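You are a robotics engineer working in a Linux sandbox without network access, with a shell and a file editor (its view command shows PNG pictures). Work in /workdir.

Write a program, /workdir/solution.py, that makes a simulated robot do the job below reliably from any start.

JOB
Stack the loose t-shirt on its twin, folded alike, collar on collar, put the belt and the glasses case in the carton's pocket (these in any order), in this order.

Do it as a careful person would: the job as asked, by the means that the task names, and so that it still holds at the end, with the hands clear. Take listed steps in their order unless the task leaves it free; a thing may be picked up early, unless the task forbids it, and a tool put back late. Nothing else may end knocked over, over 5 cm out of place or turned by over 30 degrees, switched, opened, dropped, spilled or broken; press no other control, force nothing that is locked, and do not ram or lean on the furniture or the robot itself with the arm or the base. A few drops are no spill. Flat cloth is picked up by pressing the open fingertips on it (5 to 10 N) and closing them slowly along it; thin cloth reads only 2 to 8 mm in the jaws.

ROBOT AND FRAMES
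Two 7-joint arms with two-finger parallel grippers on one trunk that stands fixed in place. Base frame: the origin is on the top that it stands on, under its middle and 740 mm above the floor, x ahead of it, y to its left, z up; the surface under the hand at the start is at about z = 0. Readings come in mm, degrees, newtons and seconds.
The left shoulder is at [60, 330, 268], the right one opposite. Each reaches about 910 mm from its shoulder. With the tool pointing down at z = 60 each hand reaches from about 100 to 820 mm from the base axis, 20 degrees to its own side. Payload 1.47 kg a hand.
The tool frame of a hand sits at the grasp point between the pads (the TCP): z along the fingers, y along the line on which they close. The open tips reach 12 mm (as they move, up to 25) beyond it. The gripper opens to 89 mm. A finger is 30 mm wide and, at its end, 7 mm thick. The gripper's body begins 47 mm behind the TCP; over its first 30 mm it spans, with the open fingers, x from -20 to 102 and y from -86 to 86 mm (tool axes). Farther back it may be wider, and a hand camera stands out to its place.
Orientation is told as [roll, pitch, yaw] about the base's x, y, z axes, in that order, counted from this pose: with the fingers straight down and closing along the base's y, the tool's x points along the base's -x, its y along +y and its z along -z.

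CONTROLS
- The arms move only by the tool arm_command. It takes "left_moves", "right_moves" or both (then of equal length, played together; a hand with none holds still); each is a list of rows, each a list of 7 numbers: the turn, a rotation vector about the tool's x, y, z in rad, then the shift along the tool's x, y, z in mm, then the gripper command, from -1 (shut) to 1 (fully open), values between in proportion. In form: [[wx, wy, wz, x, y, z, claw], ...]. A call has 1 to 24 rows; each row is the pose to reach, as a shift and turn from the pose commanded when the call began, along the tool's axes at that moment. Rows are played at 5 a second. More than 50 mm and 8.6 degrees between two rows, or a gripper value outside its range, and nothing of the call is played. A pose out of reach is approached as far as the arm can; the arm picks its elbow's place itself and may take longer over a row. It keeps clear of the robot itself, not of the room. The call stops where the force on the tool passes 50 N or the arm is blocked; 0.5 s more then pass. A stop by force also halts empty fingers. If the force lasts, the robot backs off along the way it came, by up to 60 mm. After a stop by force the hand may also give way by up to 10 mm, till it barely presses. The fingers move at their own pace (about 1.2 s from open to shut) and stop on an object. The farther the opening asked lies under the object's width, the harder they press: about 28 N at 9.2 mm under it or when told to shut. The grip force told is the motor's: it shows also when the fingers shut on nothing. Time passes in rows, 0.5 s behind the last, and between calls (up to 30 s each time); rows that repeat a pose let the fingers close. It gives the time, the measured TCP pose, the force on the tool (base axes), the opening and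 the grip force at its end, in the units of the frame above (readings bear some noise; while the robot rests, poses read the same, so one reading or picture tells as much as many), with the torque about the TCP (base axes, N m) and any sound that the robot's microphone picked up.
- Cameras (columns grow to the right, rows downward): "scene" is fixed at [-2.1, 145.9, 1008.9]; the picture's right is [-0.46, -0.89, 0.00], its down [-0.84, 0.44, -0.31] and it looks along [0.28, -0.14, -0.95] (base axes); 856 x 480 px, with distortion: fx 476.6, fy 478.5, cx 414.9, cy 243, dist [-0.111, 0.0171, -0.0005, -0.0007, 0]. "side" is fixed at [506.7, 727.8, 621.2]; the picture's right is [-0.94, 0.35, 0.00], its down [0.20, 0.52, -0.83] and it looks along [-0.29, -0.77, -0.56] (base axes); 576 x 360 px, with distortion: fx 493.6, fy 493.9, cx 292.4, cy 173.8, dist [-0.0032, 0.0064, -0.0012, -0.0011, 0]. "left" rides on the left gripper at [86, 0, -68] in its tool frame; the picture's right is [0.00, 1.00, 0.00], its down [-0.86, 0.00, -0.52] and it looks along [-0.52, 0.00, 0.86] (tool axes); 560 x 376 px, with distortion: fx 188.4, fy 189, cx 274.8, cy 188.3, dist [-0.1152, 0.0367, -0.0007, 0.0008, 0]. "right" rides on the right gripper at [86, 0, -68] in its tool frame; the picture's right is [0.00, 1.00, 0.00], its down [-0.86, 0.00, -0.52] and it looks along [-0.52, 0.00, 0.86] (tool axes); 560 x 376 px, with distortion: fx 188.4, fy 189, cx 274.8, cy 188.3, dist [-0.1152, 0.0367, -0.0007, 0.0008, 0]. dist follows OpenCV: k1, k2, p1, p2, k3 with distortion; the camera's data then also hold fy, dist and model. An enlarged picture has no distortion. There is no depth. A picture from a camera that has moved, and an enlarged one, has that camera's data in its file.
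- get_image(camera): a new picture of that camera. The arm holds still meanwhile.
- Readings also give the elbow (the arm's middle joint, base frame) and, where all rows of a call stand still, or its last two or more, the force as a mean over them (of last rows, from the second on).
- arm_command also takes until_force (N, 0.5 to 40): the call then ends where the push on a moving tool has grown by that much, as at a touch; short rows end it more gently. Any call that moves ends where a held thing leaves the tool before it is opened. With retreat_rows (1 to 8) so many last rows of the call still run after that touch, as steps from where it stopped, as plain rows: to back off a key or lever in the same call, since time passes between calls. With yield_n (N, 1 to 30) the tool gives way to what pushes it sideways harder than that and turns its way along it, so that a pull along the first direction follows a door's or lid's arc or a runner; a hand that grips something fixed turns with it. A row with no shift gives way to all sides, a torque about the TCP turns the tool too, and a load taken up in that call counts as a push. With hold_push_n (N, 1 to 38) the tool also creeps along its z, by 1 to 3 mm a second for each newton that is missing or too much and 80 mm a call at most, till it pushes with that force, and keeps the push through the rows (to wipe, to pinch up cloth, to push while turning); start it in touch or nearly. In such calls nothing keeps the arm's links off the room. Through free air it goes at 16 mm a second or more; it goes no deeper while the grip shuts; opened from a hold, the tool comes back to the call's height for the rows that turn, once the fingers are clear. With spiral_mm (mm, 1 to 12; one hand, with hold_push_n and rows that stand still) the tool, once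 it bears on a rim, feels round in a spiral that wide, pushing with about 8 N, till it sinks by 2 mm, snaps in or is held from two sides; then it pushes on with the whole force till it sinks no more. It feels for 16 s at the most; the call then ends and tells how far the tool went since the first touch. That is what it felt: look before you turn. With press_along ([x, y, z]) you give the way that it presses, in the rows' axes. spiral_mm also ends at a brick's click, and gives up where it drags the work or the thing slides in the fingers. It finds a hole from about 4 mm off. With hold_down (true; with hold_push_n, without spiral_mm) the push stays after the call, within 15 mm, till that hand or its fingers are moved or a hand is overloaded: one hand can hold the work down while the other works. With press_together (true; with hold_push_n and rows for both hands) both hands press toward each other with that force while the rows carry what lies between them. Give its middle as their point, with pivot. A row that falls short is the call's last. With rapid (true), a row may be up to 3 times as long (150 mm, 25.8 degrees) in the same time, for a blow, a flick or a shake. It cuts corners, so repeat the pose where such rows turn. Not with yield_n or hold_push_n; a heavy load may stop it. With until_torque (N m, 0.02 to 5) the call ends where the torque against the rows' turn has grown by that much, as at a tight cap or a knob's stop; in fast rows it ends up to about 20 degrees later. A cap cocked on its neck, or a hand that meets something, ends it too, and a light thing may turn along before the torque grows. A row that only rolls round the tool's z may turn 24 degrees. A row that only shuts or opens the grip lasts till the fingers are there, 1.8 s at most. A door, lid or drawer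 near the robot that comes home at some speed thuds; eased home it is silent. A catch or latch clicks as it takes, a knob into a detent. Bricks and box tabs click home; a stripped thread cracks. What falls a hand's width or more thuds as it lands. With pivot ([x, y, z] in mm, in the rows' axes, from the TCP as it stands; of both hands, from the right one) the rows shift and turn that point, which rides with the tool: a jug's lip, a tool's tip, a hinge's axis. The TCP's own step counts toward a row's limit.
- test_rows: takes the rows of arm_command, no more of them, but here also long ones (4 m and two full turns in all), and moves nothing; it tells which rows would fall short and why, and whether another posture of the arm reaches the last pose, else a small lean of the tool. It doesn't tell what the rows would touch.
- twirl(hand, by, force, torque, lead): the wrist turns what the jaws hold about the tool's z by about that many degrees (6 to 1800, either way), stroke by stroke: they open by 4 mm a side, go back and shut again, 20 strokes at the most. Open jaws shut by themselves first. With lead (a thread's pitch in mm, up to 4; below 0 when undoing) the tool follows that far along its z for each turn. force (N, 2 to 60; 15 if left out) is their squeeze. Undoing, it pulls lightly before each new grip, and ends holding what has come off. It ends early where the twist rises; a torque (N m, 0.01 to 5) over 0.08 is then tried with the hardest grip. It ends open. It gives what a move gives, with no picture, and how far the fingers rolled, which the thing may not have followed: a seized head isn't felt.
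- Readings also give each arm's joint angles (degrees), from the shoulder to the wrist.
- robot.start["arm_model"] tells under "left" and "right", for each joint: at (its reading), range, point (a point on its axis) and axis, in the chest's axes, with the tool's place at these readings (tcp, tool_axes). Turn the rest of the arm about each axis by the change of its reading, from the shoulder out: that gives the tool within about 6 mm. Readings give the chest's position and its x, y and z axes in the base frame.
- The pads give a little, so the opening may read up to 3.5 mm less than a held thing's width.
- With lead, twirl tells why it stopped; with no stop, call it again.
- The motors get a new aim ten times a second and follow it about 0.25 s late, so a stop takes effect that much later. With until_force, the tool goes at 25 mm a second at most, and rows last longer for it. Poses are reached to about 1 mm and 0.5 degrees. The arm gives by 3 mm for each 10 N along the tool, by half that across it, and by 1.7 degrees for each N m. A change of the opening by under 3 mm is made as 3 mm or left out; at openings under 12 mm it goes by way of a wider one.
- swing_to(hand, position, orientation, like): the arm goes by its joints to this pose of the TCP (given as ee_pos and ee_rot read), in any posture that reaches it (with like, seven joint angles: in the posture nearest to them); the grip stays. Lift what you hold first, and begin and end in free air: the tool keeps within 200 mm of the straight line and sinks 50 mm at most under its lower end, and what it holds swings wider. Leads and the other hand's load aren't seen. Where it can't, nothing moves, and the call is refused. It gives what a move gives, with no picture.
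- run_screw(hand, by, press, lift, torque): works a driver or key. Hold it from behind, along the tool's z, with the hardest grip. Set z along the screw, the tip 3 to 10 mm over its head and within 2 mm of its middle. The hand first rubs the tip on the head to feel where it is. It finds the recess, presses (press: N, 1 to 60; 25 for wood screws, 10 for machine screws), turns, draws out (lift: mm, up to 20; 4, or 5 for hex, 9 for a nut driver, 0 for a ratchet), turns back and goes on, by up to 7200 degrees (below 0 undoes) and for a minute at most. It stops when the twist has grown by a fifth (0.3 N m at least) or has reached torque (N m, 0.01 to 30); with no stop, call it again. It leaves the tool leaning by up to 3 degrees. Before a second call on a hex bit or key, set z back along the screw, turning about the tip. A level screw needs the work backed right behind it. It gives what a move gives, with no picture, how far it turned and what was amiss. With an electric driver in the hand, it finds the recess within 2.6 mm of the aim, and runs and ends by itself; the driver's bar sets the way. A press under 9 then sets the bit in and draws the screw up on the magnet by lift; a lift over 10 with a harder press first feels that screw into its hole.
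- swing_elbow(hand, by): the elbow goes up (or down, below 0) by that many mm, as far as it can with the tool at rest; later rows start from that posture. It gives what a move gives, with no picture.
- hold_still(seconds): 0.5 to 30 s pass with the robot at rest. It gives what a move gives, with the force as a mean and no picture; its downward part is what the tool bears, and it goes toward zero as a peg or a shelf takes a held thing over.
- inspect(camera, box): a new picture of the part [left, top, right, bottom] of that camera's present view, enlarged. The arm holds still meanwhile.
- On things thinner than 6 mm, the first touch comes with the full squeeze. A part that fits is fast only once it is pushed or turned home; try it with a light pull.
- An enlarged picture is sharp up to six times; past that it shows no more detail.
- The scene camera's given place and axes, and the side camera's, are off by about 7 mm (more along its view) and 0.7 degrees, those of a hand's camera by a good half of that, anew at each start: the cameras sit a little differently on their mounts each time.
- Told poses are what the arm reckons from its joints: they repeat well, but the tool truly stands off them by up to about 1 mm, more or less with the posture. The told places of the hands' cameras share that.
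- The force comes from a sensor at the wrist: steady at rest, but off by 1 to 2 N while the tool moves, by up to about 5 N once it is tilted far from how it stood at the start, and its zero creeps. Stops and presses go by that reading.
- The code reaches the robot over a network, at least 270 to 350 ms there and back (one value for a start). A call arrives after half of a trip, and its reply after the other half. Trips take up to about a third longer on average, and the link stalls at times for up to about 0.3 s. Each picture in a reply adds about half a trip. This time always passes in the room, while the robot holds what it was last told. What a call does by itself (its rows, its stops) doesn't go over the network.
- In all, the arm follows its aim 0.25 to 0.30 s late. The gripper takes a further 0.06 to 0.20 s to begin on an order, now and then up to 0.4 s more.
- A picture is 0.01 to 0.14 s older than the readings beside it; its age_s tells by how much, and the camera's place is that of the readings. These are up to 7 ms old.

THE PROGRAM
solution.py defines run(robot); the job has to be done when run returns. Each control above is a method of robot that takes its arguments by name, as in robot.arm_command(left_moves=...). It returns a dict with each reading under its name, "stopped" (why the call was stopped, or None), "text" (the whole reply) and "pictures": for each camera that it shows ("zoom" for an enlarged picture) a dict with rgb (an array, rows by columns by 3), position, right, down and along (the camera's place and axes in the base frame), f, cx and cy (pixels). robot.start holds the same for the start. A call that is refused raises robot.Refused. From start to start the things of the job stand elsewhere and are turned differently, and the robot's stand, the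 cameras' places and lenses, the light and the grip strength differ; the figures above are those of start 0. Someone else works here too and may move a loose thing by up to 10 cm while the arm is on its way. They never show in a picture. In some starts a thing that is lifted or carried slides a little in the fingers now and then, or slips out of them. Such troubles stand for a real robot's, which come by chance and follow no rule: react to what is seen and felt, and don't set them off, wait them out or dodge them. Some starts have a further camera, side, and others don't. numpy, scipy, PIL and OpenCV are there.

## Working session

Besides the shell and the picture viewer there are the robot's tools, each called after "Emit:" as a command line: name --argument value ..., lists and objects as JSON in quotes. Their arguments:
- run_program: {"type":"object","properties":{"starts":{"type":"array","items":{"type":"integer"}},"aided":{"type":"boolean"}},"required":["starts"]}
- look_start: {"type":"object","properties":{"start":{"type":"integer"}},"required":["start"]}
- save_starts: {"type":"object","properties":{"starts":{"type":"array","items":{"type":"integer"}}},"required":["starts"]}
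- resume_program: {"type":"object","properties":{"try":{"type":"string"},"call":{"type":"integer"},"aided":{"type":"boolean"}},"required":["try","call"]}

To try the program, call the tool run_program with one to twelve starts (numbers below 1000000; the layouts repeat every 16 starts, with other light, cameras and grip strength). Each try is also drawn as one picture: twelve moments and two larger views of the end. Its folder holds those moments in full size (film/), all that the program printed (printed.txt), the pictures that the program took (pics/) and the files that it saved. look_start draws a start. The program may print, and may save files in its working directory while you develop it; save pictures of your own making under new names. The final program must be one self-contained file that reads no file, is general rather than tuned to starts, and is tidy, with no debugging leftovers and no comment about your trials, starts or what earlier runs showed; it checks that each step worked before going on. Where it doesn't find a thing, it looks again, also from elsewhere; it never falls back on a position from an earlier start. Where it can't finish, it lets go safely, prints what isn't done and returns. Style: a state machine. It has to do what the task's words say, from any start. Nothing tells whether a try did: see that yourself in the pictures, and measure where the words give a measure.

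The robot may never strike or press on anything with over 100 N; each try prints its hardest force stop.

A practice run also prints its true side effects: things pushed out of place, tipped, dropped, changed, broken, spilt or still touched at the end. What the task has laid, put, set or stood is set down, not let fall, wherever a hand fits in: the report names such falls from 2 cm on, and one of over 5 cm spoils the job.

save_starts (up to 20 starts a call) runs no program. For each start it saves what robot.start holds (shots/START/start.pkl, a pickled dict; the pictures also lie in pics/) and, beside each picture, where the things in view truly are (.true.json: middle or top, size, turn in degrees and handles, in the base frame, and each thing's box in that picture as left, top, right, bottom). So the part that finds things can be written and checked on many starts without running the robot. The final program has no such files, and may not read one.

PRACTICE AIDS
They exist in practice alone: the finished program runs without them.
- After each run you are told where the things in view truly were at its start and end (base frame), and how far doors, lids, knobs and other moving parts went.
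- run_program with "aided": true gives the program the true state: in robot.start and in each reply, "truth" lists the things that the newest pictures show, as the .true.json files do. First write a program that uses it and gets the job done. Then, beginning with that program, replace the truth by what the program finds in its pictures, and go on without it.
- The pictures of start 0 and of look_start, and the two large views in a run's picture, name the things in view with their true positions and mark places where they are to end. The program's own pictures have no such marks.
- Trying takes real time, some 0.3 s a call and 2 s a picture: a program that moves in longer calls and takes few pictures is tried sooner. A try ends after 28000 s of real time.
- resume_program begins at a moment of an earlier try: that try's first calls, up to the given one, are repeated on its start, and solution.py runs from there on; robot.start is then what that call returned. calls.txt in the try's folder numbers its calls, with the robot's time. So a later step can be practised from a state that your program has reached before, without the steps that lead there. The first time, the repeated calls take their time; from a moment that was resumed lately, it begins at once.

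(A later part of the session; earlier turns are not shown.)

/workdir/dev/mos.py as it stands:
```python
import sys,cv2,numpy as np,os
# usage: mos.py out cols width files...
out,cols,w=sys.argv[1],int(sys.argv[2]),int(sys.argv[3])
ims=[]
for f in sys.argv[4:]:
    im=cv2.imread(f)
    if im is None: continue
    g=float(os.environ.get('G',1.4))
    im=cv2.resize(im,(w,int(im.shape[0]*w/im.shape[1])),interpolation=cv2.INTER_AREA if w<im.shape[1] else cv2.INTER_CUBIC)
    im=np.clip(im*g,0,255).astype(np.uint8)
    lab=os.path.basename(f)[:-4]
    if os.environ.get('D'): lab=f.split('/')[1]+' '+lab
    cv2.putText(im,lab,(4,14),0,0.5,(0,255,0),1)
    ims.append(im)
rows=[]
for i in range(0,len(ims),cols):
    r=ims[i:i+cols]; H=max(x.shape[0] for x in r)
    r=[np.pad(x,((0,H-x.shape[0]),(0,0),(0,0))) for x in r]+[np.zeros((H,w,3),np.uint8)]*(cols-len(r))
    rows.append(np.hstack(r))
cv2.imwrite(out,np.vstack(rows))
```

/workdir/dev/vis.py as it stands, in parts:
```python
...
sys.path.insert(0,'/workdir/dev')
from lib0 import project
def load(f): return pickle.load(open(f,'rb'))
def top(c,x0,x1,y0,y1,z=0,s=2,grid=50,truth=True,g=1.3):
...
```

View /workdir/v/a.png

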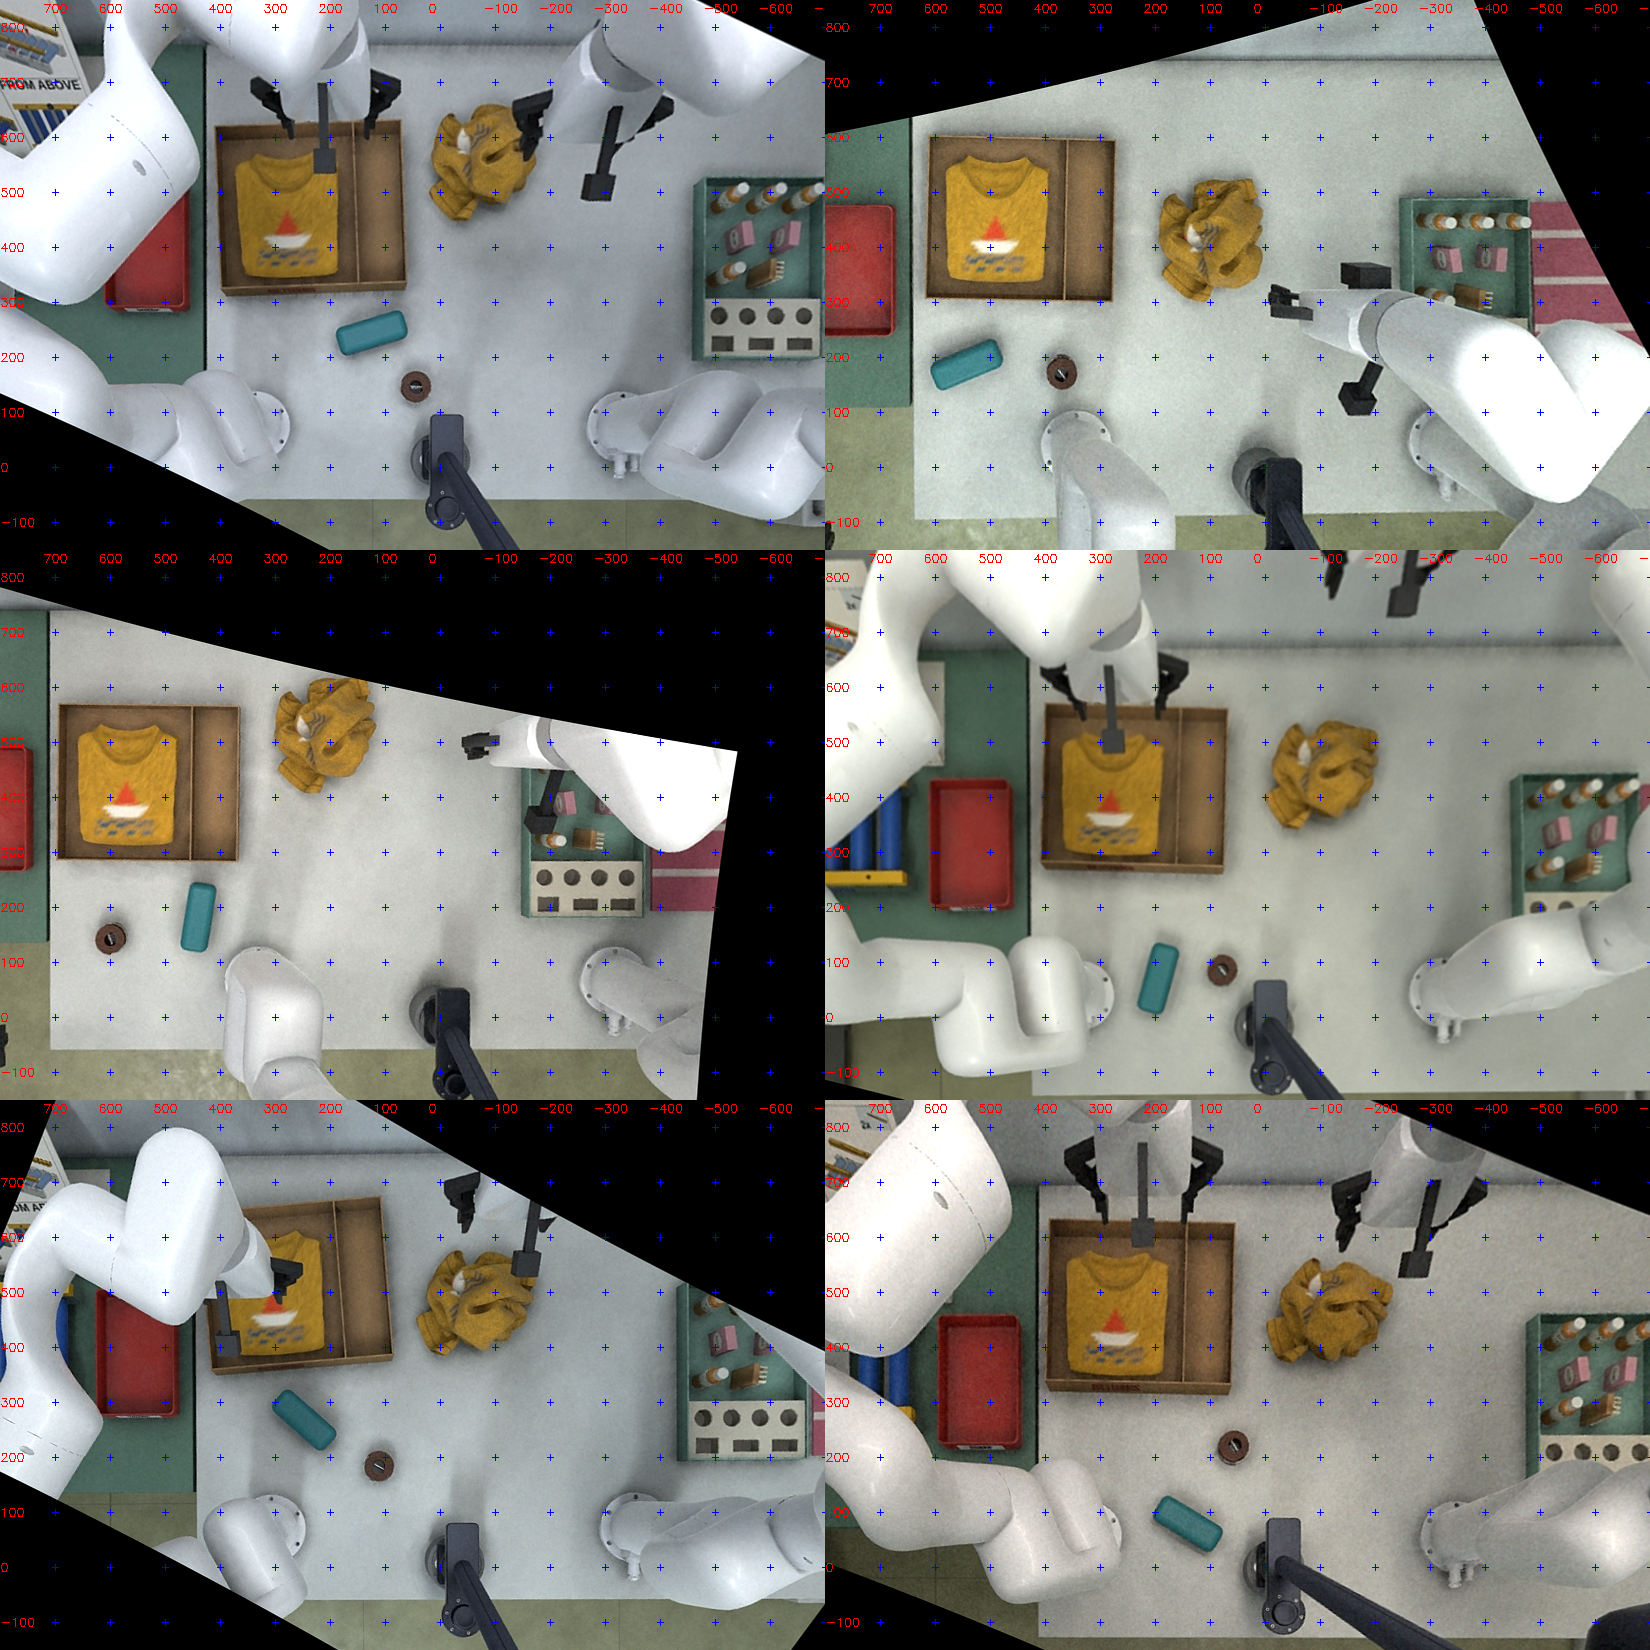

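```bash
cd /workdir
cat > dev/lib.py <<'EOF'
import time, pickle, os
import numpy as np, cv2
from scipy.spatial.transform import Rotation as Rot
R0=np.diag([-1.,1.,-1.])
HANDS=('left','right')
SH={'left':np.array([60,330,268.]),'right':np.array([60,-330,268.])}
SIDE={'left':1,'right':-1}
def LOG(*a):
    with open('log.txt','a') as f: print(*a,file=f)
def startno():
    return int(os.getcwd().split('start')[-1].split('_')[0])
def rpy(r=0,p=0,y=0): return Rot.from_euler('xyz',[r,p,y],degrees=True).as_matrix()@R0
def ori(yaw=0,tilt=0,toward=0):
    """tool yaw; fingers lean by tilt toward azimuth 'toward'"""
    a=np.radians(toward)
    return Rot.from_rotvec(np.radians(tilt)*np.array([np.sin(a),-np.cos(a),0])).as_matrix()@rpy(0,0,yaw)
def claw(mm): return float(np.clip(mm/44.4-1,-1,1))
class Short(Exception): pass
class Bot:
    def __init__(s,robot):
        s.r=robot; s.last=robot.start; s.cmd={}; s.truth={}
        for h in HANDS:
            o=robot.start[h+'_opening']
            s.cmd[h]=[s.pos(h),s.rot(h),0 if o<15 else o]
        s.keep(robot.start)
    def pos(s,h): return np.array(s.last[h+'_ee_pos'],float)
    def rot(s,h): return rpy(*s.last[h+'_ee_rot'])
    def force(s,h): return np.array(s.last[h+'_contact_force'],float)
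    def keep(s,r):
        if 'left_ee_pos' in r: s.last=r
        for t in r.get('truth') or []: s.truth[t['name']]=t
        return r
    def note(s,tag,hs,t0):
        r=s.last
        LOG(tag,'t=%.1f w=%.0f'%(r['time_s'],time.time()-t0),*[f"{h[0]} {r[h+'_ee_pos']} F{r[h+'_contact_force']} o{r[h+'_opening']} j{np.round(r[h+'_joint angles']).astype(int).tolist()}" for h in hs],(r['stopped'] or '')[:90])
    def path(s,paths,step=45,ang=8,strict=True,**kw):
        n=len(next(iter(paths.values())))
        cur={h:tuple(s.cmd[h]) for h in paths}
        poses={h:[] for h in paths}
        for i in range(n):
            nx={}; k=1
            for h in paths:
                w=tuple(paths[h][i])+(None,)*3
                p=cur[h][0] if w[0] is None else np.array(w[0],float)
                R=cur[h][1] if w[1] is None else w[1]
                g=cur[h][2] if w[2] is None else w[2]
                nx[h]=(p,R,g)
                a=np.degrees(Rot.from_matrix(cur[h][1].T@R).magnitude())
                k=max(k,int(np.ceil(np.linalg.norm(p-cur[h][0])/step-1e-6)),int(np.ceil(a/ang-1e-6)))
            for h in paths:
                rv=Rot.from_matrix(cur[h][1].T@nx[h][1]).as_rotvec()
                for j in range(1,k+1):
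                    t=j/k
                    poses[h].append((cur[h][0]*(1-t)+nx[h][0]*t,cur[h][1]@Rot.from_rotvec(rv*t).as_matrix(),nx[h][2]))
            cur=nx
        N=len(next(iter(poses.values())))
        for a in range(0,N,24):
            args={}
            for h in paths:
                p0,Rb,_=s.cmd[h]
                args[h+'_moves']=[[*map(float,Rot.from_matrix(Rb.T@R).as_rotvec()),*map(float,Rb.T@(p-p0)),claw(g)] for p,R,g in poses[h][a:a+24]]
                s.cmd[h]=list(poses[h][min(a+24,N)-1])
            t0=time.time()
            r=s.keep(s.r.arm_command(**args,**kw)); s.note('cmd',paths,t0)
            off=max(np.linalg.norm(s.pos(h)-s.cmd[h][0]) for h in paths)
            offr=max(np.degrees(Rot.from_matrix(s.rot(h).T@s.cmd[h][1]).magnitude()) for h in paths)
            if r['stopped'] or off>9 or offr>4:
                for h in paths: s.cmd[h][:2]=s.pos(h),s.rot(h)
                if not kw:
                    LOG('SHORT',off,offr,[l for l in r['text'].split('\n') if not l.startswith(('left_','right_','chest','time'))])
                    if strict: raise Short()
                break
        return r
    def go(s,h,p=None,R=None,g=None,**kw): return s.path({h:[(p,R,g)]},**kw)
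    def swing(s,h,p,R):
        p=np.array(p,float); w=p-247*R[:,2]-SH[h]
        az=np.degrees(np.arctan2(w[1],w[0])); yaw=np.degrees(np.arctan2(R[1,1],R[0,1]))-90
        rel=(SIDE[h]*(yaw-az))%360
        like=[-SIDE[h]*az,0,0,100,0,80,float(np.clip(rel-180,-170,170))]
        t0=time.time()
        r=s.keep(s.r.swing_to(hand=h,position=p.tolist(),orientation=Rot.from_matrix(R@R0).as_euler('xyz',degrees=True).tolist(),like=like)); s.note('swing',[h],t0)
        s.cmd[h][:2]=(p,R) if np.linalg.norm(s.pos(h)-p)<5 else (s.pos(h),s.rot(h))
    def save(s,r,key,name):
        s.keep(r)
        p=dict(r['pictures'][key]); p['truth']=r.get('truth'); p['state']={k:v for k,v in s.last.items() if k not in('pictures','text','truth')}
        pickle.dump(p,open(name+'.pkl','wb'))
        cv2.imwrite(name+'.png',p['rgb'][:,:,::-1])
        for t in r.get('truth') or []:
            if 'own_corners' in t: LOG(name,*[np.array(t[k]).astype(int).tolist() for k in('own_corners','neck','corners','top_z')],t['lies_open'])
        return p
    def pic(s,cam,name): return s.save(s.r.get_image(camera=cam),cam,name)
    def zoom(s,cam,box,name): return s.save(s.r.inspect(camera=cam,box=[int(b) for b in box]),'zoom',name)
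    def camera(s,cam):
        c=dict(s.r.start['pictures'][cam])
        if cam in HANDS:
            R=s.rot(cam); c.update(position=s.pos(cam)+R@[86,0,-68],right=R@[0,1,0],down=R@[-.857,0,-.515],along=R@[-.515,0,.857])
        return c
    def look(s,cam,name,c,rx,ry,z1=0):
        return s.zoom(cam,boxof(s.camera(cam),cube(c,rx,ry,0,z1)),name)
def project(c,P):
    P=np.atleast_2d(P)-c['position']
    z=P@c['along']; x=P@c['right']/z; y=P@c['down']/z
    d=c.get('dist')
    if d is not None:
        k1,k2,p1,p2,k3=d; r2=x*x+y*y; k=1+k1*r2+k2*r2*r2+k3*r2**3
        x,y=x*k+2*p1*x*y+p2*(r2+2*x*x),y*k+p1*(r2+2*y*y)+2*p2*x*y
    return np.stack([c['f']*x+c['cx'],c.get('fy',c['f'])*y+c['cy']],-1)
def boxof(c,P,m=0):
    u=project(c,np.array(P,float)); H,W=c['rgb'].shape[:2]
    return [max(0,u[:,0].min()-m),max(0,u[:,1].min()-m),min(W,u[:,0].max()+m),min(H,u[:,1].max()+m)]
def cube(c,rx,ry,z0=0,z1=0):
    return [[c[0]+a*rx,c[1]+b*ry,z] for a in(-1,1) for b in(-1,1) for z in(z0,z1)]
def pinch(b,spec,op=36,push=7,z0=36,high=110,rows=2):
    """spec: hand -> (xy, R); xy is where the finger tips meet the table"""
    tcp=lambda xy,R,z: np.array([xy[0],xy[1],z-25])-25*R[:,2]
    b.path({h:[(tcp(xy,R,max(high,b.cmd[h][0][2]-60)),R,op),(tcp(xy,R,z0),R,None)] for h,(xy,R) in spec.items()})
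    t0=time.time()
    g=[op]+[op]*1
    r=b.keep(b.r.arm_command(**{h+'_moves':[[0,0,0,0,0,0,claw(op)]]*5 for h in spec},hold_push_n=push)); b.note('press',spec,t0)
    t0=time.time()
    g=[claw(op*(1-(i+1)/rows)) for i in range(rows)]+[-1]
    r=b.keep(b.r.arm_command(**{h+'_moves':[[0,0,0,0,0,0,c] for c in g] for h in spec},hold_push_n=push)); b.note('pinch',spec,t0)
    for h in spec:
        R=b.cmd[h][1]; b.cmd[h][0]=b.cmd[h][0]+R[:,2]*((b.pos(h)-b.cmd[h][0])@R[:,2]+4); b.cmd[h][2]=0
EOF
sed -i 's/from lib0/from lib/' dev/vis.py
cat > dev/e4.py <<'EOF'
def run(robot):
    b=Bot(robot); v=startno()//16%4
    T=b.truth
    oc=np.array(T['yellow t-shirt']['own_corners'])[:,:2]
    B,A=oc[2],oc[3]
    ang=np.arctan2(*(A-B)[::-1])-np.arctan2(164,-121)
    M=np.array([[np.cos(ang),-np.sin(ang)],[np.sin(ang),np.cos(ang)]])
    ang=np.degrees(ang)
    pa=A+M@([-16,-9] if v==0 else [-4,2] if v==1 else [-4,0] if v==2 else [-30,-25]); pb=B+M@([-3,-12] if v==0 else [6,-8] if v==1 else [-12,-8] if v==2 else [-3,-5])
    ya=[30,135,135,45][v]; yb=[0,-90,-90,0][v]
    b.swing('left',[380,150,250],ori(ya+ang))
    b.swing('right',[pb[0]-50,pb[1]-50,220],ori(yb+ang))
    pinch(b,{'right':(pb,ori(yb+ang))})
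    b.go('right',[pb[0]-20,pb[1]-70,50])
    pinch(b,{'left':(pa,ori(ya+ang))})
    yc=T["carton's pocket"]['top'][1]-305
    yl=[0,90,90,0][v]+25; yr=[0,-90,-90,0][v]
    b.path({'left':[([pa[0],pa[1],120],None),([470,yc+190,300],ori(yl,10,-30)),([470,yc+205,380],ori(yl,20,-30))],'right':[([pb[0]-40,pb[1]-80,120],None),([470,yc-190,300],ori(yr,10,0)),([470,yc-205,380],ori(yr,20,0))]})
    d=205
    for i in range(5):
        if b.force('left')[1]<-1: break
        d+=8
        b.path({'left':[([470,yc+d,380],None)],'right':[([470,yc-d,380],None)]})
    b.look('scene','a_scene',[470,yc],100,260,380)
    d-=3
    W=[(620,350,30),(620,290,30),(480,170,20),(360,80,5),(270,45,0)]
    b.path({'left':[([x,yc+d,z],ori(yl,t,-30)) for x,z,t in W],'right':[([x,yc-d,z],ori(yr,t,0)) for x,z,t in W]})
    b.path({'left':[(None,None,30)]*2+[([270,yc+d,150],None)],'right':[(None,None,30)]*2+[([270,yc-d,150],None)]})
    b.path({'left':[([350,yc+450,400],ori(45),89)],'right':[([480,yc,380],rpy(0,28,-20),89)]})
    b.look('right','c_rz',[400,yc],250,270)
    b.go('right',[350,yc-350,400],ori(-60))
    b.look('scene','c_scene',[400,yc],250,270)
EOF
cat dev/lib.py dev/e4.py > solution.py
```

```text
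(no output)
```

Emit:
run_program --starts '[0,16,32,48]' --aided true

```text
start 0: the program crashed; ended at 36 s after 15 calls; force stops 0; side effects: ret tee is still touched; picture: runs/005_start0/film.png
truly, at the start (base frame, mm): yellow t-shirt middle [536.0, -81.0, 30.0], its own corners (two of the hem, then the upper outer ends) [[505.0, -103.0, 7.0], [533.0, -100.0, 1.0], [609.0, -153.0, 1.0], [488.0, 11.0, 1.0]], the middle of its top edge [573.0, -47.0, 1.0], 21% lying open; belt middle [129.0, 42.0, 13.0], turned -114.0 degrees; carton's pocket top [446.0, 108.0, 4.0], turned -88.0 degrees; glasses case middle [225.0, 121.0, 18.0], turned 17.0 degrees; returns carton middle [441.0, 227.0, 23.0], turned -88.0 degrees; folded yellow t-shirt middle [437.0, 269.0, 14.0], turned -88.0 degrees; scrap tray middle [378.0, 517.0, 20.0], turned -90.0 degrees
truly, at the end (base frame, mm): yellow t-shirt middle [345.0, -211.0, 9.0], its own corners (two of the hem, then the upper outer ends) [[518.0, -63.0, 7.0], [506.0, -361.0, 3.0], [294.0, -430.0, 16.0], [293.0, 44.0, 18.0]], the middle of its top edge [388.0, -192.0, 6.0], 61% lying open; belt middle [129.0, 42.0, 13.0], turned -114.0 degrees; carton's pocket top [446.0, 108.0, 4.0], turned -88.0 degrees; glasses case middle [225.0, 121.0, 18.0], turned 17.0 degrees; little bottle middle [324.0, -497.0, 39.0], turned -45.0 degrees; gift box middle [338.0, -565.0, 17.0], turned 0.0 degrees; nail brush middle [324.0, -565.0, 35.0], turned -96.0 degrees; soap middle [390.0, -525.0, 28.0], turned -82.0 degrees; little bottle middle [456.0, -501.0, 39.0], turned -120.0 degrees; soap middle [390.0, -605.0, 28.0], turned -96.0 degrees; little bottle middle [456.0, -565.0, 39.0], turned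 -95.0 degrees; returns carton middle [441.0, 227.0, 23.0], turned -88.0 degrees; little bottle middle [456.0, -629.0, 39.0], turned -70.0 degrees; folded yellow t-shirt middle [437.0, 269.0, 14.0], turned -88.0 degrees; pink towel middle [338.0, -846.0, 4.0], its own corners [[188.0, -702.0, 3.0], [196.0, -980.0, 7.0], [487.0, -993.0, 3.0], [487.0, -697.0, 3.0]], 97% lying open
Traceback (most recent call last):
  File "solution.py", line 151, in run
    b.path({'left':[([x,yc+d,z],ori(yl,t,-30)) for x,z,t in W],'right':[([x,yc-d,z],ori(yr,t,0)) for x,z,t in W]})
    ~~~~~~^^^^^^^^^^^^^^^^^^^^^^^^^^^^^^^^^^^^^^^^^^^^^^^^^^^^^^^^^^^^^^^^^^^^^^^^^^^^^^^^^^^^^^^^^^^^^^^^^^^^^^^^
  File "solution.py", line 71, in path
    if strict: raise Short()
               ^^^^^^^^^^^^^
<run_path>.Short

start 16: the program ran to its end; ended at 51 s after 21 calls; force stops 0; side effects: none; picture: runs/005_start16/film.png
truly, at the start (base frame, mm): yellow t-shirt middle [536.0, -81.0, 30.0], its own corners (two of the hem, then the upper outer ends) [[505.0, -103.0, 7.0], [533.0, -100.0, 1.0], [609.0, -153.0, 1.0], [488.0, 11.0, 1.0]], the middle of its top edge [573.0, -47.0, 1.0], 21% lying open; belt middle [129.0, 42.0, 13.0], turned -114.0 degrees; carton's pocket top [446.0, 108.0, 4.0], turned -88.0 degrees; glasses case middle [225.0, 121.0, 18.0], turned 17.0 degrees; folded yellow t-shirt middle [437.0, 269.0, 14.0], turned -88.0 degrees; returns carton middle [441.0, 227.0, 23.0], turned -88.0 degrees; scrap tray middle [378.0, 517.0, 20.0], turned -90.0 degrees; blue roller middle [398.0, 654.0, 40.0], turned -90.0 degrees
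truly, at the end (base frame, mm): yellow t-shirt middle [347.0, -227.0, 5.0], its own corners (two of the hem, then the upper outer ends) [[549.0, -103.0, 7.0], [505.0, -400.0, 9.0], [299.0, -438.0, 11.0], [273.0, 25.0, 13.0]], the middle of its top edge [380.0, -196.0, 6.0], 67% lying open; belt middle [129.0, 42.0, 13.0], turned -114.0 degrees; carton's pocket top [446.0, 108.0, 4.0], turned -88.0 degrees; glasses case middle [225.0, 121.0, 18.0], turned 17.0 degrees; nail brush middle [324.0, -565.0, 35.0], turned -96.0 degrees; little bottle middle [324.0, -497.0, 39.0], turned -45.0 degrees; soap middle [390.0, -525.0, 28.0], turned -82.0 degrees; soap middle [390.0, -605.0, 28.0], turned -96.0 degrees; little bottle middle [456.0, -565.0, 39.0], turned -95.0 degrees; little bottle middle [456.0, -501.0, 39.0], turned -120.0 degrees; little bottle middle [456.0, -629.0, 39.0], turned -70.0 degrees; gift box middle [338.0, -565.0, 17.0], turned 0.0 degrees; folded yellow t-shirt middle [437.0, 269.0, 14.0], turned -88.0 degrees; returns carton middle [441.0, 227.0, 23.0], turned -88.0 degrees

start 32: the program ran to its end; ended at 52 s after 21 calls; force stops 0; side effects: none; picture: runs/005_start32/film.png
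truly, at the start (base frame, mm): yellow t-shirt middle [536.0, -81.0, 30.0], its own corners (two of the hem, then the upper outer ends) [[505.0, -103.0, 7.0], [533.0, -100.0, 1.0], [609.0, -153.0, 1.0], [488.0, 11.0, 1.0]], the middle of its top edge [573.0, -47.0, 1.0], 21% lying open; belt middle [129.0, 42.0, 13.0], turned -114.0 degrees; carton's pocket top [446.0, 108.0, 4.0], turned -88.0 degrees; glasses case middle [225.0, 121.0, 18.0], turned 17.0 degrees; returns carton middle [441.0, 227.0, 23.0], turned -88.0 degrees; folded yellow t-shirt middle [437.0, 269.0, 14.0], turned -88.0 degrees; little bottle middle [456.0, -501.0, 39.0], turned -120.0 degrees; little bottle middle [324.0, -497.0, 39.0], turned -45.0 degrees; soap middle [390.0, -525.0, 28.0], turned -82.0 degrees; little bottle middle [456.0, -565.0, 39.0], turned -95.0 degrees
truly, at the end (base frame, mm): yellow t-shirt middle [345.0, -228.0, 6.0], its own corners (two of the hem, then the upper outer ends) [[532.0, -109.0, 19.0], [499.0, -406.0, 8.0], [272.0, -422.0, 1.0], [278.0, 22.0, 13.0]], the middle of its top edge [389.0, -205.0, 6.0], 63% lying open; belt middle [129.0, 42.0, 13.0], turned -114.0 degrees; carton's pocket top [446.0, 108.0, 4.0], turned -88.0 degrees; glasses case middle [225.0, 121.0, 18.0], turned 17.0 degrees; nail brush middle [324.0, -565.0, 35.0], turned -96.0 degrees; little bottle middle [324.0, -497.0, 39.0], turned -45.0 degrees; soap middle [390.0, -525.0, 28.0], turned -82.0 degrees; soap middle [390.0, -605.0, 28.0], turned -96.0 degrees; little bottle middle [456.0, -565.0, 39.0], turned -95.0 degrees; little bottle middle [456.0, -501.0, 39.0], turned -120.0 degrees; little bottle middle [456.0, -629.0, 39.0], turned -70.0 degrees; gift box middle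 [338.0, -565.0, 17.0], turned 0.0 degrees; folded yellow t-shirt middle [437.0, 269.0, 14.0], turned -88.0 degrees; returns carton middle [441.0, 227.0, 23.0], turned -88.0 degrees

start 48: the program crashed; ended at 33 s after 13 calls; force stops 0; side effects: ret tee is still touched; picture: runs/005_start48/film.png
truly, at the start (base frame, mm): yellow t-shirt middle [536.0, -81.0, 30.0], its own corners (two of the hem, then the upper outer ends) [[505.0, -103.0, 7.0], [533.0, -100.0, 1.0], [609.0, -153.0, 1.0], [488.0, 11.0, 1.0]], the middle of its top edge [573.0, -47.0, 1.0], 21% lying open; belt middle [129.0, 42.0, 13.0], turned -114.0 degrees; carton's pocket top [446.0, 108.0, 4.0], turned -88.0 degrees; glasses case middle [225.0, 121.0, 18.0], turned 17.0 degrees; returns carton middle [441.0, 227.0, 23.0], turned -88.0 degrees; folded yellow t-shirt middle [437.0, 269.0, 14.0], turned -88.0 degrees; little bottle middle [324.0, -497.0, 39.0], turned -45.0 degrees
truly, at the end (base frame, mm): yellow t-shirt middle [344.0, -199.0, 10.0], its own corners (two of the hem, then the upper outer ends) [[498.0, -46.0, 16.0], [505.0, -348.0, 10.0], [297.0, -422.0, 18.0], [303.0, 45.0, 3.0]], the middle of its top edge [404.0, -190.0, 6.0], 58% lying open; belt middle [129.0, 42.0, 13.0], turned -114.0 degrees; carton's pocket top [446.0, 108.0, 4.0], turned -88.0 degrees; glasses case middle [225.0, 121.0, 18.0], turned 17.0 degrees; little bottle middle [324.0, -497.0, 39.0], turned -45.0 degrees; soap middle [390.0, -525.0, 28.0], turned -82.0 degrees; nail brush middle [324.0, -565.0, 35.0], turned -96.0 degrees; gift box middle [338.0, -565.0, 17.0], turned 0.0 degrees; little bottle middle [456.0, -501.0, 39.0], turned -120.0 degrees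; soap middle [390.0, -605.0, 28.0], turned -96.0 degrees; little bottle middle [456.0, -565.0, 39.0], turned -95.0 degrees; returns carton middle [441.0, 227.0, 23.0], turned -88.0 degrees; little bottle middle [456.0, -629.0, 39.0], turned -70.0 degrees; folded yellow t-shirt middle [437.0, 269.0, 14.0], turned -88.0 degrees; pink towel middle [338.0, -846.0, 4.0], its own corners [[188.0, -702.0, 3.0], [196.0, -980.0, 7.0], [487.0, -993.0, 3.0], [487.0, -697.0, 3.0]], 97% lying open
Traceback (most recent call last):
  File "solution.py", line 151, in run
    b.path({'left':[([x,yc+d,z],ori(yl,t,-30)) for x,z,t in W],'right':[([x,yc-d,z],ori(yr,t,0)) for x,z,t in W]})
    ~~~~~~^^^^^^^^^^^^^^^^^^^^^^^^^^^^^^^^^^^^^^^^^^^^^^^^^^^^^^^^^^^^^^^^^^^^^^^^^^^^^^^^^^^^^^^^^^^^^^^^^^^^^^^^
  File "solution.py", line 71, in path
    if strict: raise Short()
               ^^^^^^^^^^^^^
<run_path>.Short
```

```bash
cd /workdir; cut -c1-230 runs/005_start0/log.txt; tail -2 runs/005_start48/log.txt | cut -c1-250; python3 -c "
import sys; sys.path.insert(0,'dev')
from vis import *
ims=[top(load(f'runs/005_start{s}/c_rz.pkl'),170,620,-490,90,3,1.4) for s in (16,32)]
cv2.imwrite('v/a.png',np.hstack(ims))"; D=1 python3 dev/mos.py v/b.png 2 640 runs/005_start*/a_scene.png
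```

```text
swing t=1.6 w=1 l [379.6, 149.8, 250.5] F[0.0, -0.1, -0.1] o88.8 j[60, -24, -27, 134, -12, 68, -110] 
swing t=3.8 w=2 r [556.7, -215.3, 219.9] F[0.3, 0.0, 0.0] o88.8 j[-1, 8, 14, 108, -2, 64, -165] 
cmd t=6.0 w=4 r [606.1, -164.4, 35.7] F[0.1, 0.1, -0.1] o36.8 j[5, 34, 14, 104, -11, 43, -156] 
press t=7.9 w=10 r [606.7, -164.1, 29.5] F[-1.0, -0.1, 6.2] o36.8 j[5, 35, 14, 104, -12, 42, -156] 
pinch t=14.6 w=42 r [607.6, -163.2, 29.9] F[-0.5, 1.7, 6.6] o5.2 j[5, 35, 14, 104, -12, 42, -155] 
cmd t=16.0 w=9 r [585.9, -234.8, 48.5] F[0.2, 0.1, 0.0] o4.5 j[-3, 27, 14, 113, -10, 41, -163] 
cmd t=18.8 w=17 l [471.6, 2.1, 35.7] F[0.2, 0.0, 0.1] o36.5 j[60, 29, -22, 115, 16, 39, -123] 
press t=20.7 w=15 l [473.4, 0.6, 24.7] F[-0.6, -0.4, 5.7] o36.5 j[59, 30, -21, 115, 17, 37, -123] 
pinch t=23.3 w=19 l [474.6, 0.2, 25.6] F[0.4, -1.2, 7.0] o2.5 j[59, 30, -21, 115, 17, 37, -123] 
cmd t=27.6 w=29 l [469.6, 8.5, 378.6] F[-0.2, -0.4, -0.2] o2.5 j[62, -8, -21, 106, -7, 61, -112] r [469.5, -402.0, 378.0] F[-0.5, -0.3, -0.9] o4.5 j[-105, 61, 133, 120, -53, 89, -148] 
cmd t=28.8 w=7 l [469.5, 16.1, 378.6] F[0.0, -0.6, -0.1] o2.5 j[62, -9, -21, 107, -8, 61, -112] r [469.6, -409.6, 378.0] F[-0.4, 0.1, -0.8] o4.5 j[-106, 62, 132, 120, -53, 89, -149] 
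cmd t=29.8 w=6 l [469.8, 23.8, 378.5] F[-0.1, -1.0, -0.1] o2.5 j[66, -10, -25, 108, -9, 61, -112] r [469.3, -418.0, 378.0] F[-0.4, 0.5, -0.8] o4.5 j[-106, 62, 132, 120, -54, 90, -150] 
cmd t=30.9 w=6 l [469.7, 32.1, 378.9] F[0.0, -2.1, -0.1] o2.5 j[65, -11, -25, 109, -9, 61, -112] r [470.3, -425.4, 378.6] F[-0.3, 1.7, -0.8] o4.8 j[-106, 63, 132, 119, -54, 90, -151] 
a_scene [[464, -91, 87], [464, -363, 106], [479, -432, 337], [496, 43, 357]] [505, -194, 239] [[451, -435, 340], [500, -427, 358], [499, 43, 366], [460, 25, 370]] 372 0.19
cmd t=35.9 w=25 l [269.3, 28.9, 43.3] F[0.3, -1.6, 0.1] o2.5 j[70, 2, -14, 150, 1, 27, -100] r [284.2, -422.7, 48.8] F[0.2, 1.9, -0.1] o4.8 j[-140, 71, 101, 168, -76, 72, -153] 
SHORT 14.702720836634274 0.9111293354179516 ["right hand out of reach, approached as far as the arm can: row 18 (row 18: the arm would meet the robot's body; short by 16.0 mm and 1.0 degrees)", "left joints allow a turn about the 
cmd t=33.2 w=26 l [269.7, 13.1, 44.0] F[0.4, -1.9, -0.2] o3.5 j[62, 4, -5, 148, 0, 28, -98] r [291.8, -407.1, 53.3] F[0.1, 1.8, 0.4] o3.5 j[-137, 70, 102, 168, -75, 72, -149] 
SHORT 23.32680861155251 1.3075825964909502 ["right hand out of reach, approached as far as the arm can: row 18 (row 18: the arm would meet the robot's body; short by 24.0 mm and 1.0 degrees)", "left joints allow a turn about the tool's z of: [70.0, -
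```

View /workdir/v/a.png

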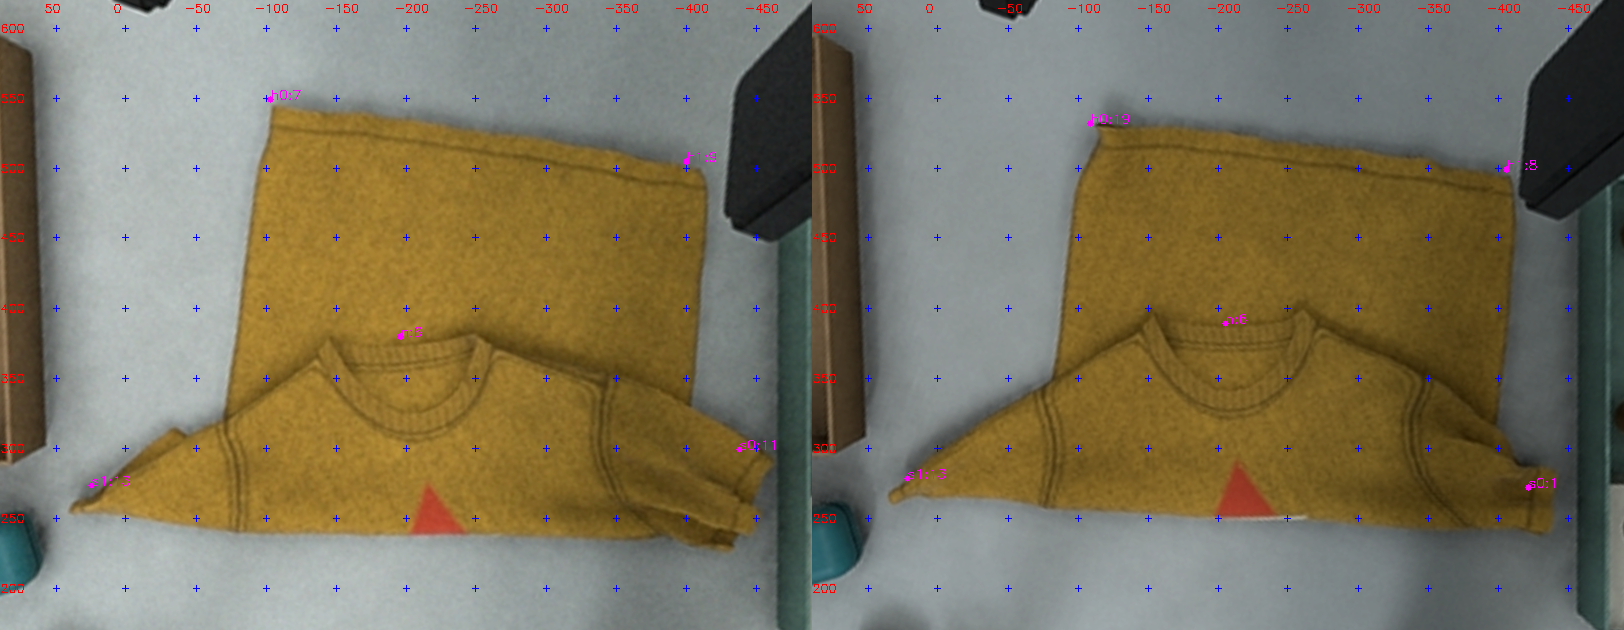

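View /workdir/v/b.png

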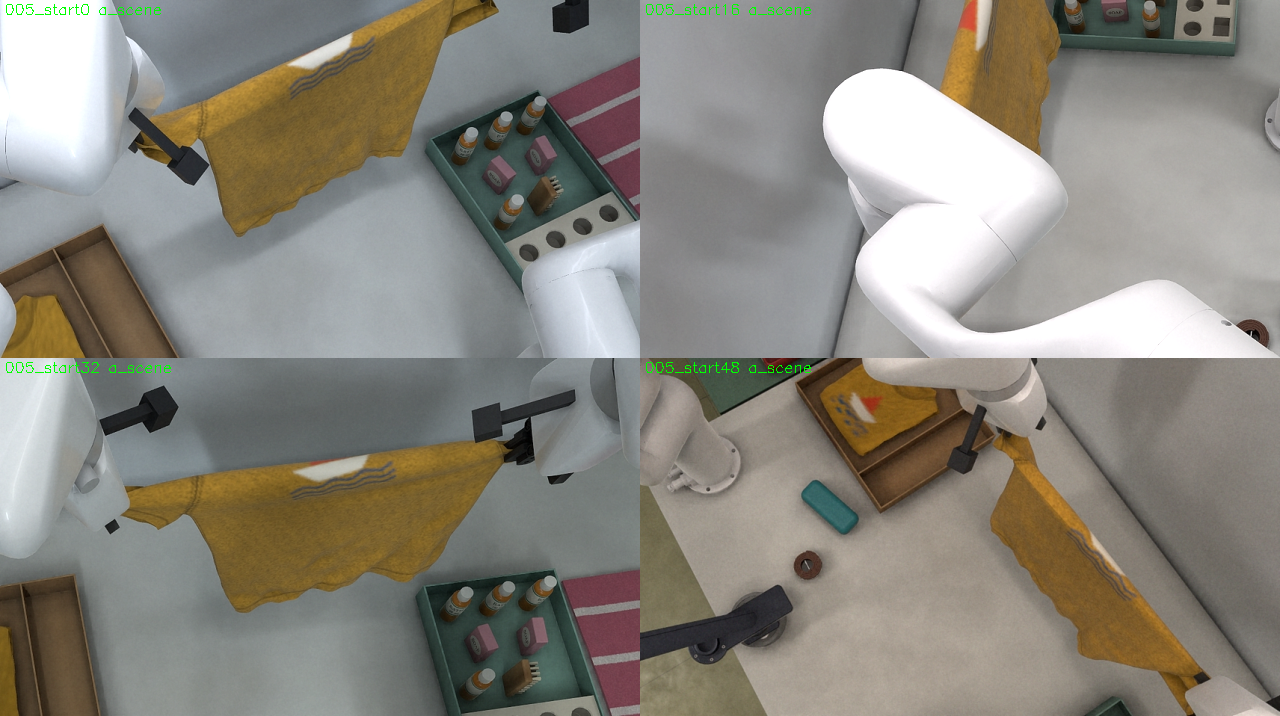

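```bash
cd /workdir; cat >> dev/lib.py <<'EOF'
def unit(v): v=np.array(v,float); return v/np.linalg.norm(v)
def lay1(b,xend=330):
    T=b.truth
    oc=np.array(T['yellow t-shirt']['own_corners'])[:,:2]
    B,A=oc[2],oc[3]
    ang=np.arctan2(*(A-B)[::-1])-np.arctan2(164,-121)
    M=np.array([[np.cos(ang),-np.sin(ang)],[np.sin(ang),np.cos(ang)]])
    ang=np.degrees(ang)
    pa=A+M@[-12,-8]; pb=B+M@[0,-8]
    b.swing('left',[380,pa[1]+150,250],ori(135+ang))
    b.swing('right',[pb[0]-50,pb[1]-50,220],ori(-90+ang))
    pinch(b,{'right':(pb,ori(-90+ang))})
    b.go('right',[pb[0]-20,pb[1]-90,50])
    pinch(b,{'left':(pa,ori(135+ang))})
    yc=T["carton's pocket"]['top'][1]-305
    yl=90; yr=-90
    b.path({'left':[([pa[0],pa[1],120],None),([500,yc+190,300],ori(yl,10,-30)),([560,yc+210,380],ori(yl,25,-30))],'right':[([pb[0]-40,pb[1]-100,120],None),([500,yc-190,300],ori(yr,10,0)),([560,yc-210,380],ori(yr,25,0))]})
    d=210
    for i in range(5):
        if b.force('left')[1]-b.force('right')[1]<-1.5: break
        d+=8
        b.path({'left':[([560,yc+d,380],None)],'right':[([560,yc-d,380],None)]})
    d-=3
    W=[(660,350,30),(660,290,30),(530,170,20),(420,80,5),(xend,45,0)]
    b.path({'left':[([x,yc+d,z],ori(yl,t,-30)) for x,z,t in W],'right':[([x,yc-d,z],ori(yr,t,0)) for x,z,t in W]})
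    b.path({'left':[(None,None,30)]*2+[([xend,yc+d,150],None)],'right':[(None,None,30)]*2+[([xend,yc-d,150],None)]})
    return yc
def overview(b,yc,name):
    b.path({'left':[([380,yc+330,300],ori(90),None)],'right':[([500,yc,380],rpy(0,28,0)@Rot.from_euler('z',30,degrees=True).as_matrix(),89)]})
    b.look('right',name,[420,yc],250,270)
    return b.truth['yellow t-shirt']
EOF
cat > dev/e5.py <<'EOF'
def run(robot):
    b=Bot(robot); v=startno()//16%8
    yc=lay1(b)
    t=overview(b,yc,'a')
    oc=np.array(t['own_corners'])[:,:2]; n=np.array(t['neck'][:2])
    u=unit(oc[0]-oc[1]); w=np.array([u[1],-u[0]]); a=np.degrees(np.arctan2(w[1],w[0]))
    if v in (0,1,2,3,6):
        ins={0:38,1:38,2:48,3:48,6:36}[v]
        pl=n+u*100-w*ins; pr=n-u*100-w*ins
        yl,yr=(-90,-270) if v in(0,1,6) else (0,0)
        if v in (0,1,6):
            yl,yr=90,-90
            pl=n+u*120-w*(ins+6); pr=n-u*120-w*(ins+6)
        else:
            yl,yr=180,-180
        b.go('right',[pr[0],pr[1]-50,200],ori(-90))
        b.path({'left':[([pl[0],pl[1]+30,200],ori(yl+a))],'right':[([pr[0],pr[1]-30,200],ori(yr+a))]})
        if v==6:
            b.path({h:[([*p,60],None,26),([*p,29.5],None,26),(None,None,13),(None,None,0),(None,None,0)] for h,p in(('left',pl),('right',pr))})
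        else:
            pinch(b,{'left':(pl,ori(yl+a)),'right':(pr,ori(yr+a))},op=[30,30,20,36][v],push=[7,2,2,7][v])
        mv=lambda dx,z: b.path({'left':[([*(pl+w*dx),z],None)],'right':[([*(pr+w*dx),z],None)]})
        mv(-30,100)
        b.look('side','b',[n[0],yc],150,200,100); b.look('scene','b2',[n[0],yc],150,200,100)
        mv(-110,150); mv(-200,60)
        b.path({h:[(None,None,30)]*2+[(b.cmd[h][0]+[30,0,120],None)] for h in HANDS})
        b.path({'left':[([350,yc+200,250],ori(90))],'right':[([400,yc-150,250],ori(-90))]})
    elif v==7:
        p=n-w*16
        b.go('right',[p[0],p[1],200],ori(-90))
        pinch(b,{'right':(p,ori(-90+a))},op=24,push=3)
        b.go('right',[p[0]-30,p[1],100])
        b.look('side','b',[n[0],yc],150,200,100); b.look('scene','b2',[n[0],yc],150,200,100)
        b.path({'right':[([p[0]-120,p[1],150],None),([p[0]-260,p[1],50],None),(None,None,30),(None,None,30),([p[0]-200,p[1],150],None)]})
    else:
        pl=oc[0]-u*22-w*8; pr=oc[1]+u*22-w*8
        b.go('right',[pr[0]-50,pr[1],200],ori(-90))
        pinch(b,{'left':(pl,ori(90+a)),'right':(pr,ori(-90+a))})
        d=np.linalg.norm(pl-pr)/2
        W=[(480,150,0),(400,350,10),(380,480,20)]+([(270,470,10),(270,400,10),(450,230,10),(560,120,5),(640,45,0)] if v==4 else [(620,470,40),(620,400,40),(450,230,15),(340,120,5),(240,45,0)])
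        for Wp in (W[:3],W[3:]):
            b.path({'left':[([x,yc+d,z],ori(90,t,-45)) for x,z,t in Wp],'right':[([x,yc-d,z],ori(-90,t,0)) for x,z,t in Wp]},strict=False)
            if len(Wp)==3: b.look('side','b',[380,yc],50,250,450); b.look('scene','b2',[380,yc],50,250,450)
        b.path({h:[(None,None,30)]*2+[(b.cmd[h][0]+[0,0,120],None)] for h in HANDS})
    overview(b,yc,'c')
EOF
cat dev/lib.py dev/e5.py > solution.py
```

```text
(no output)
```

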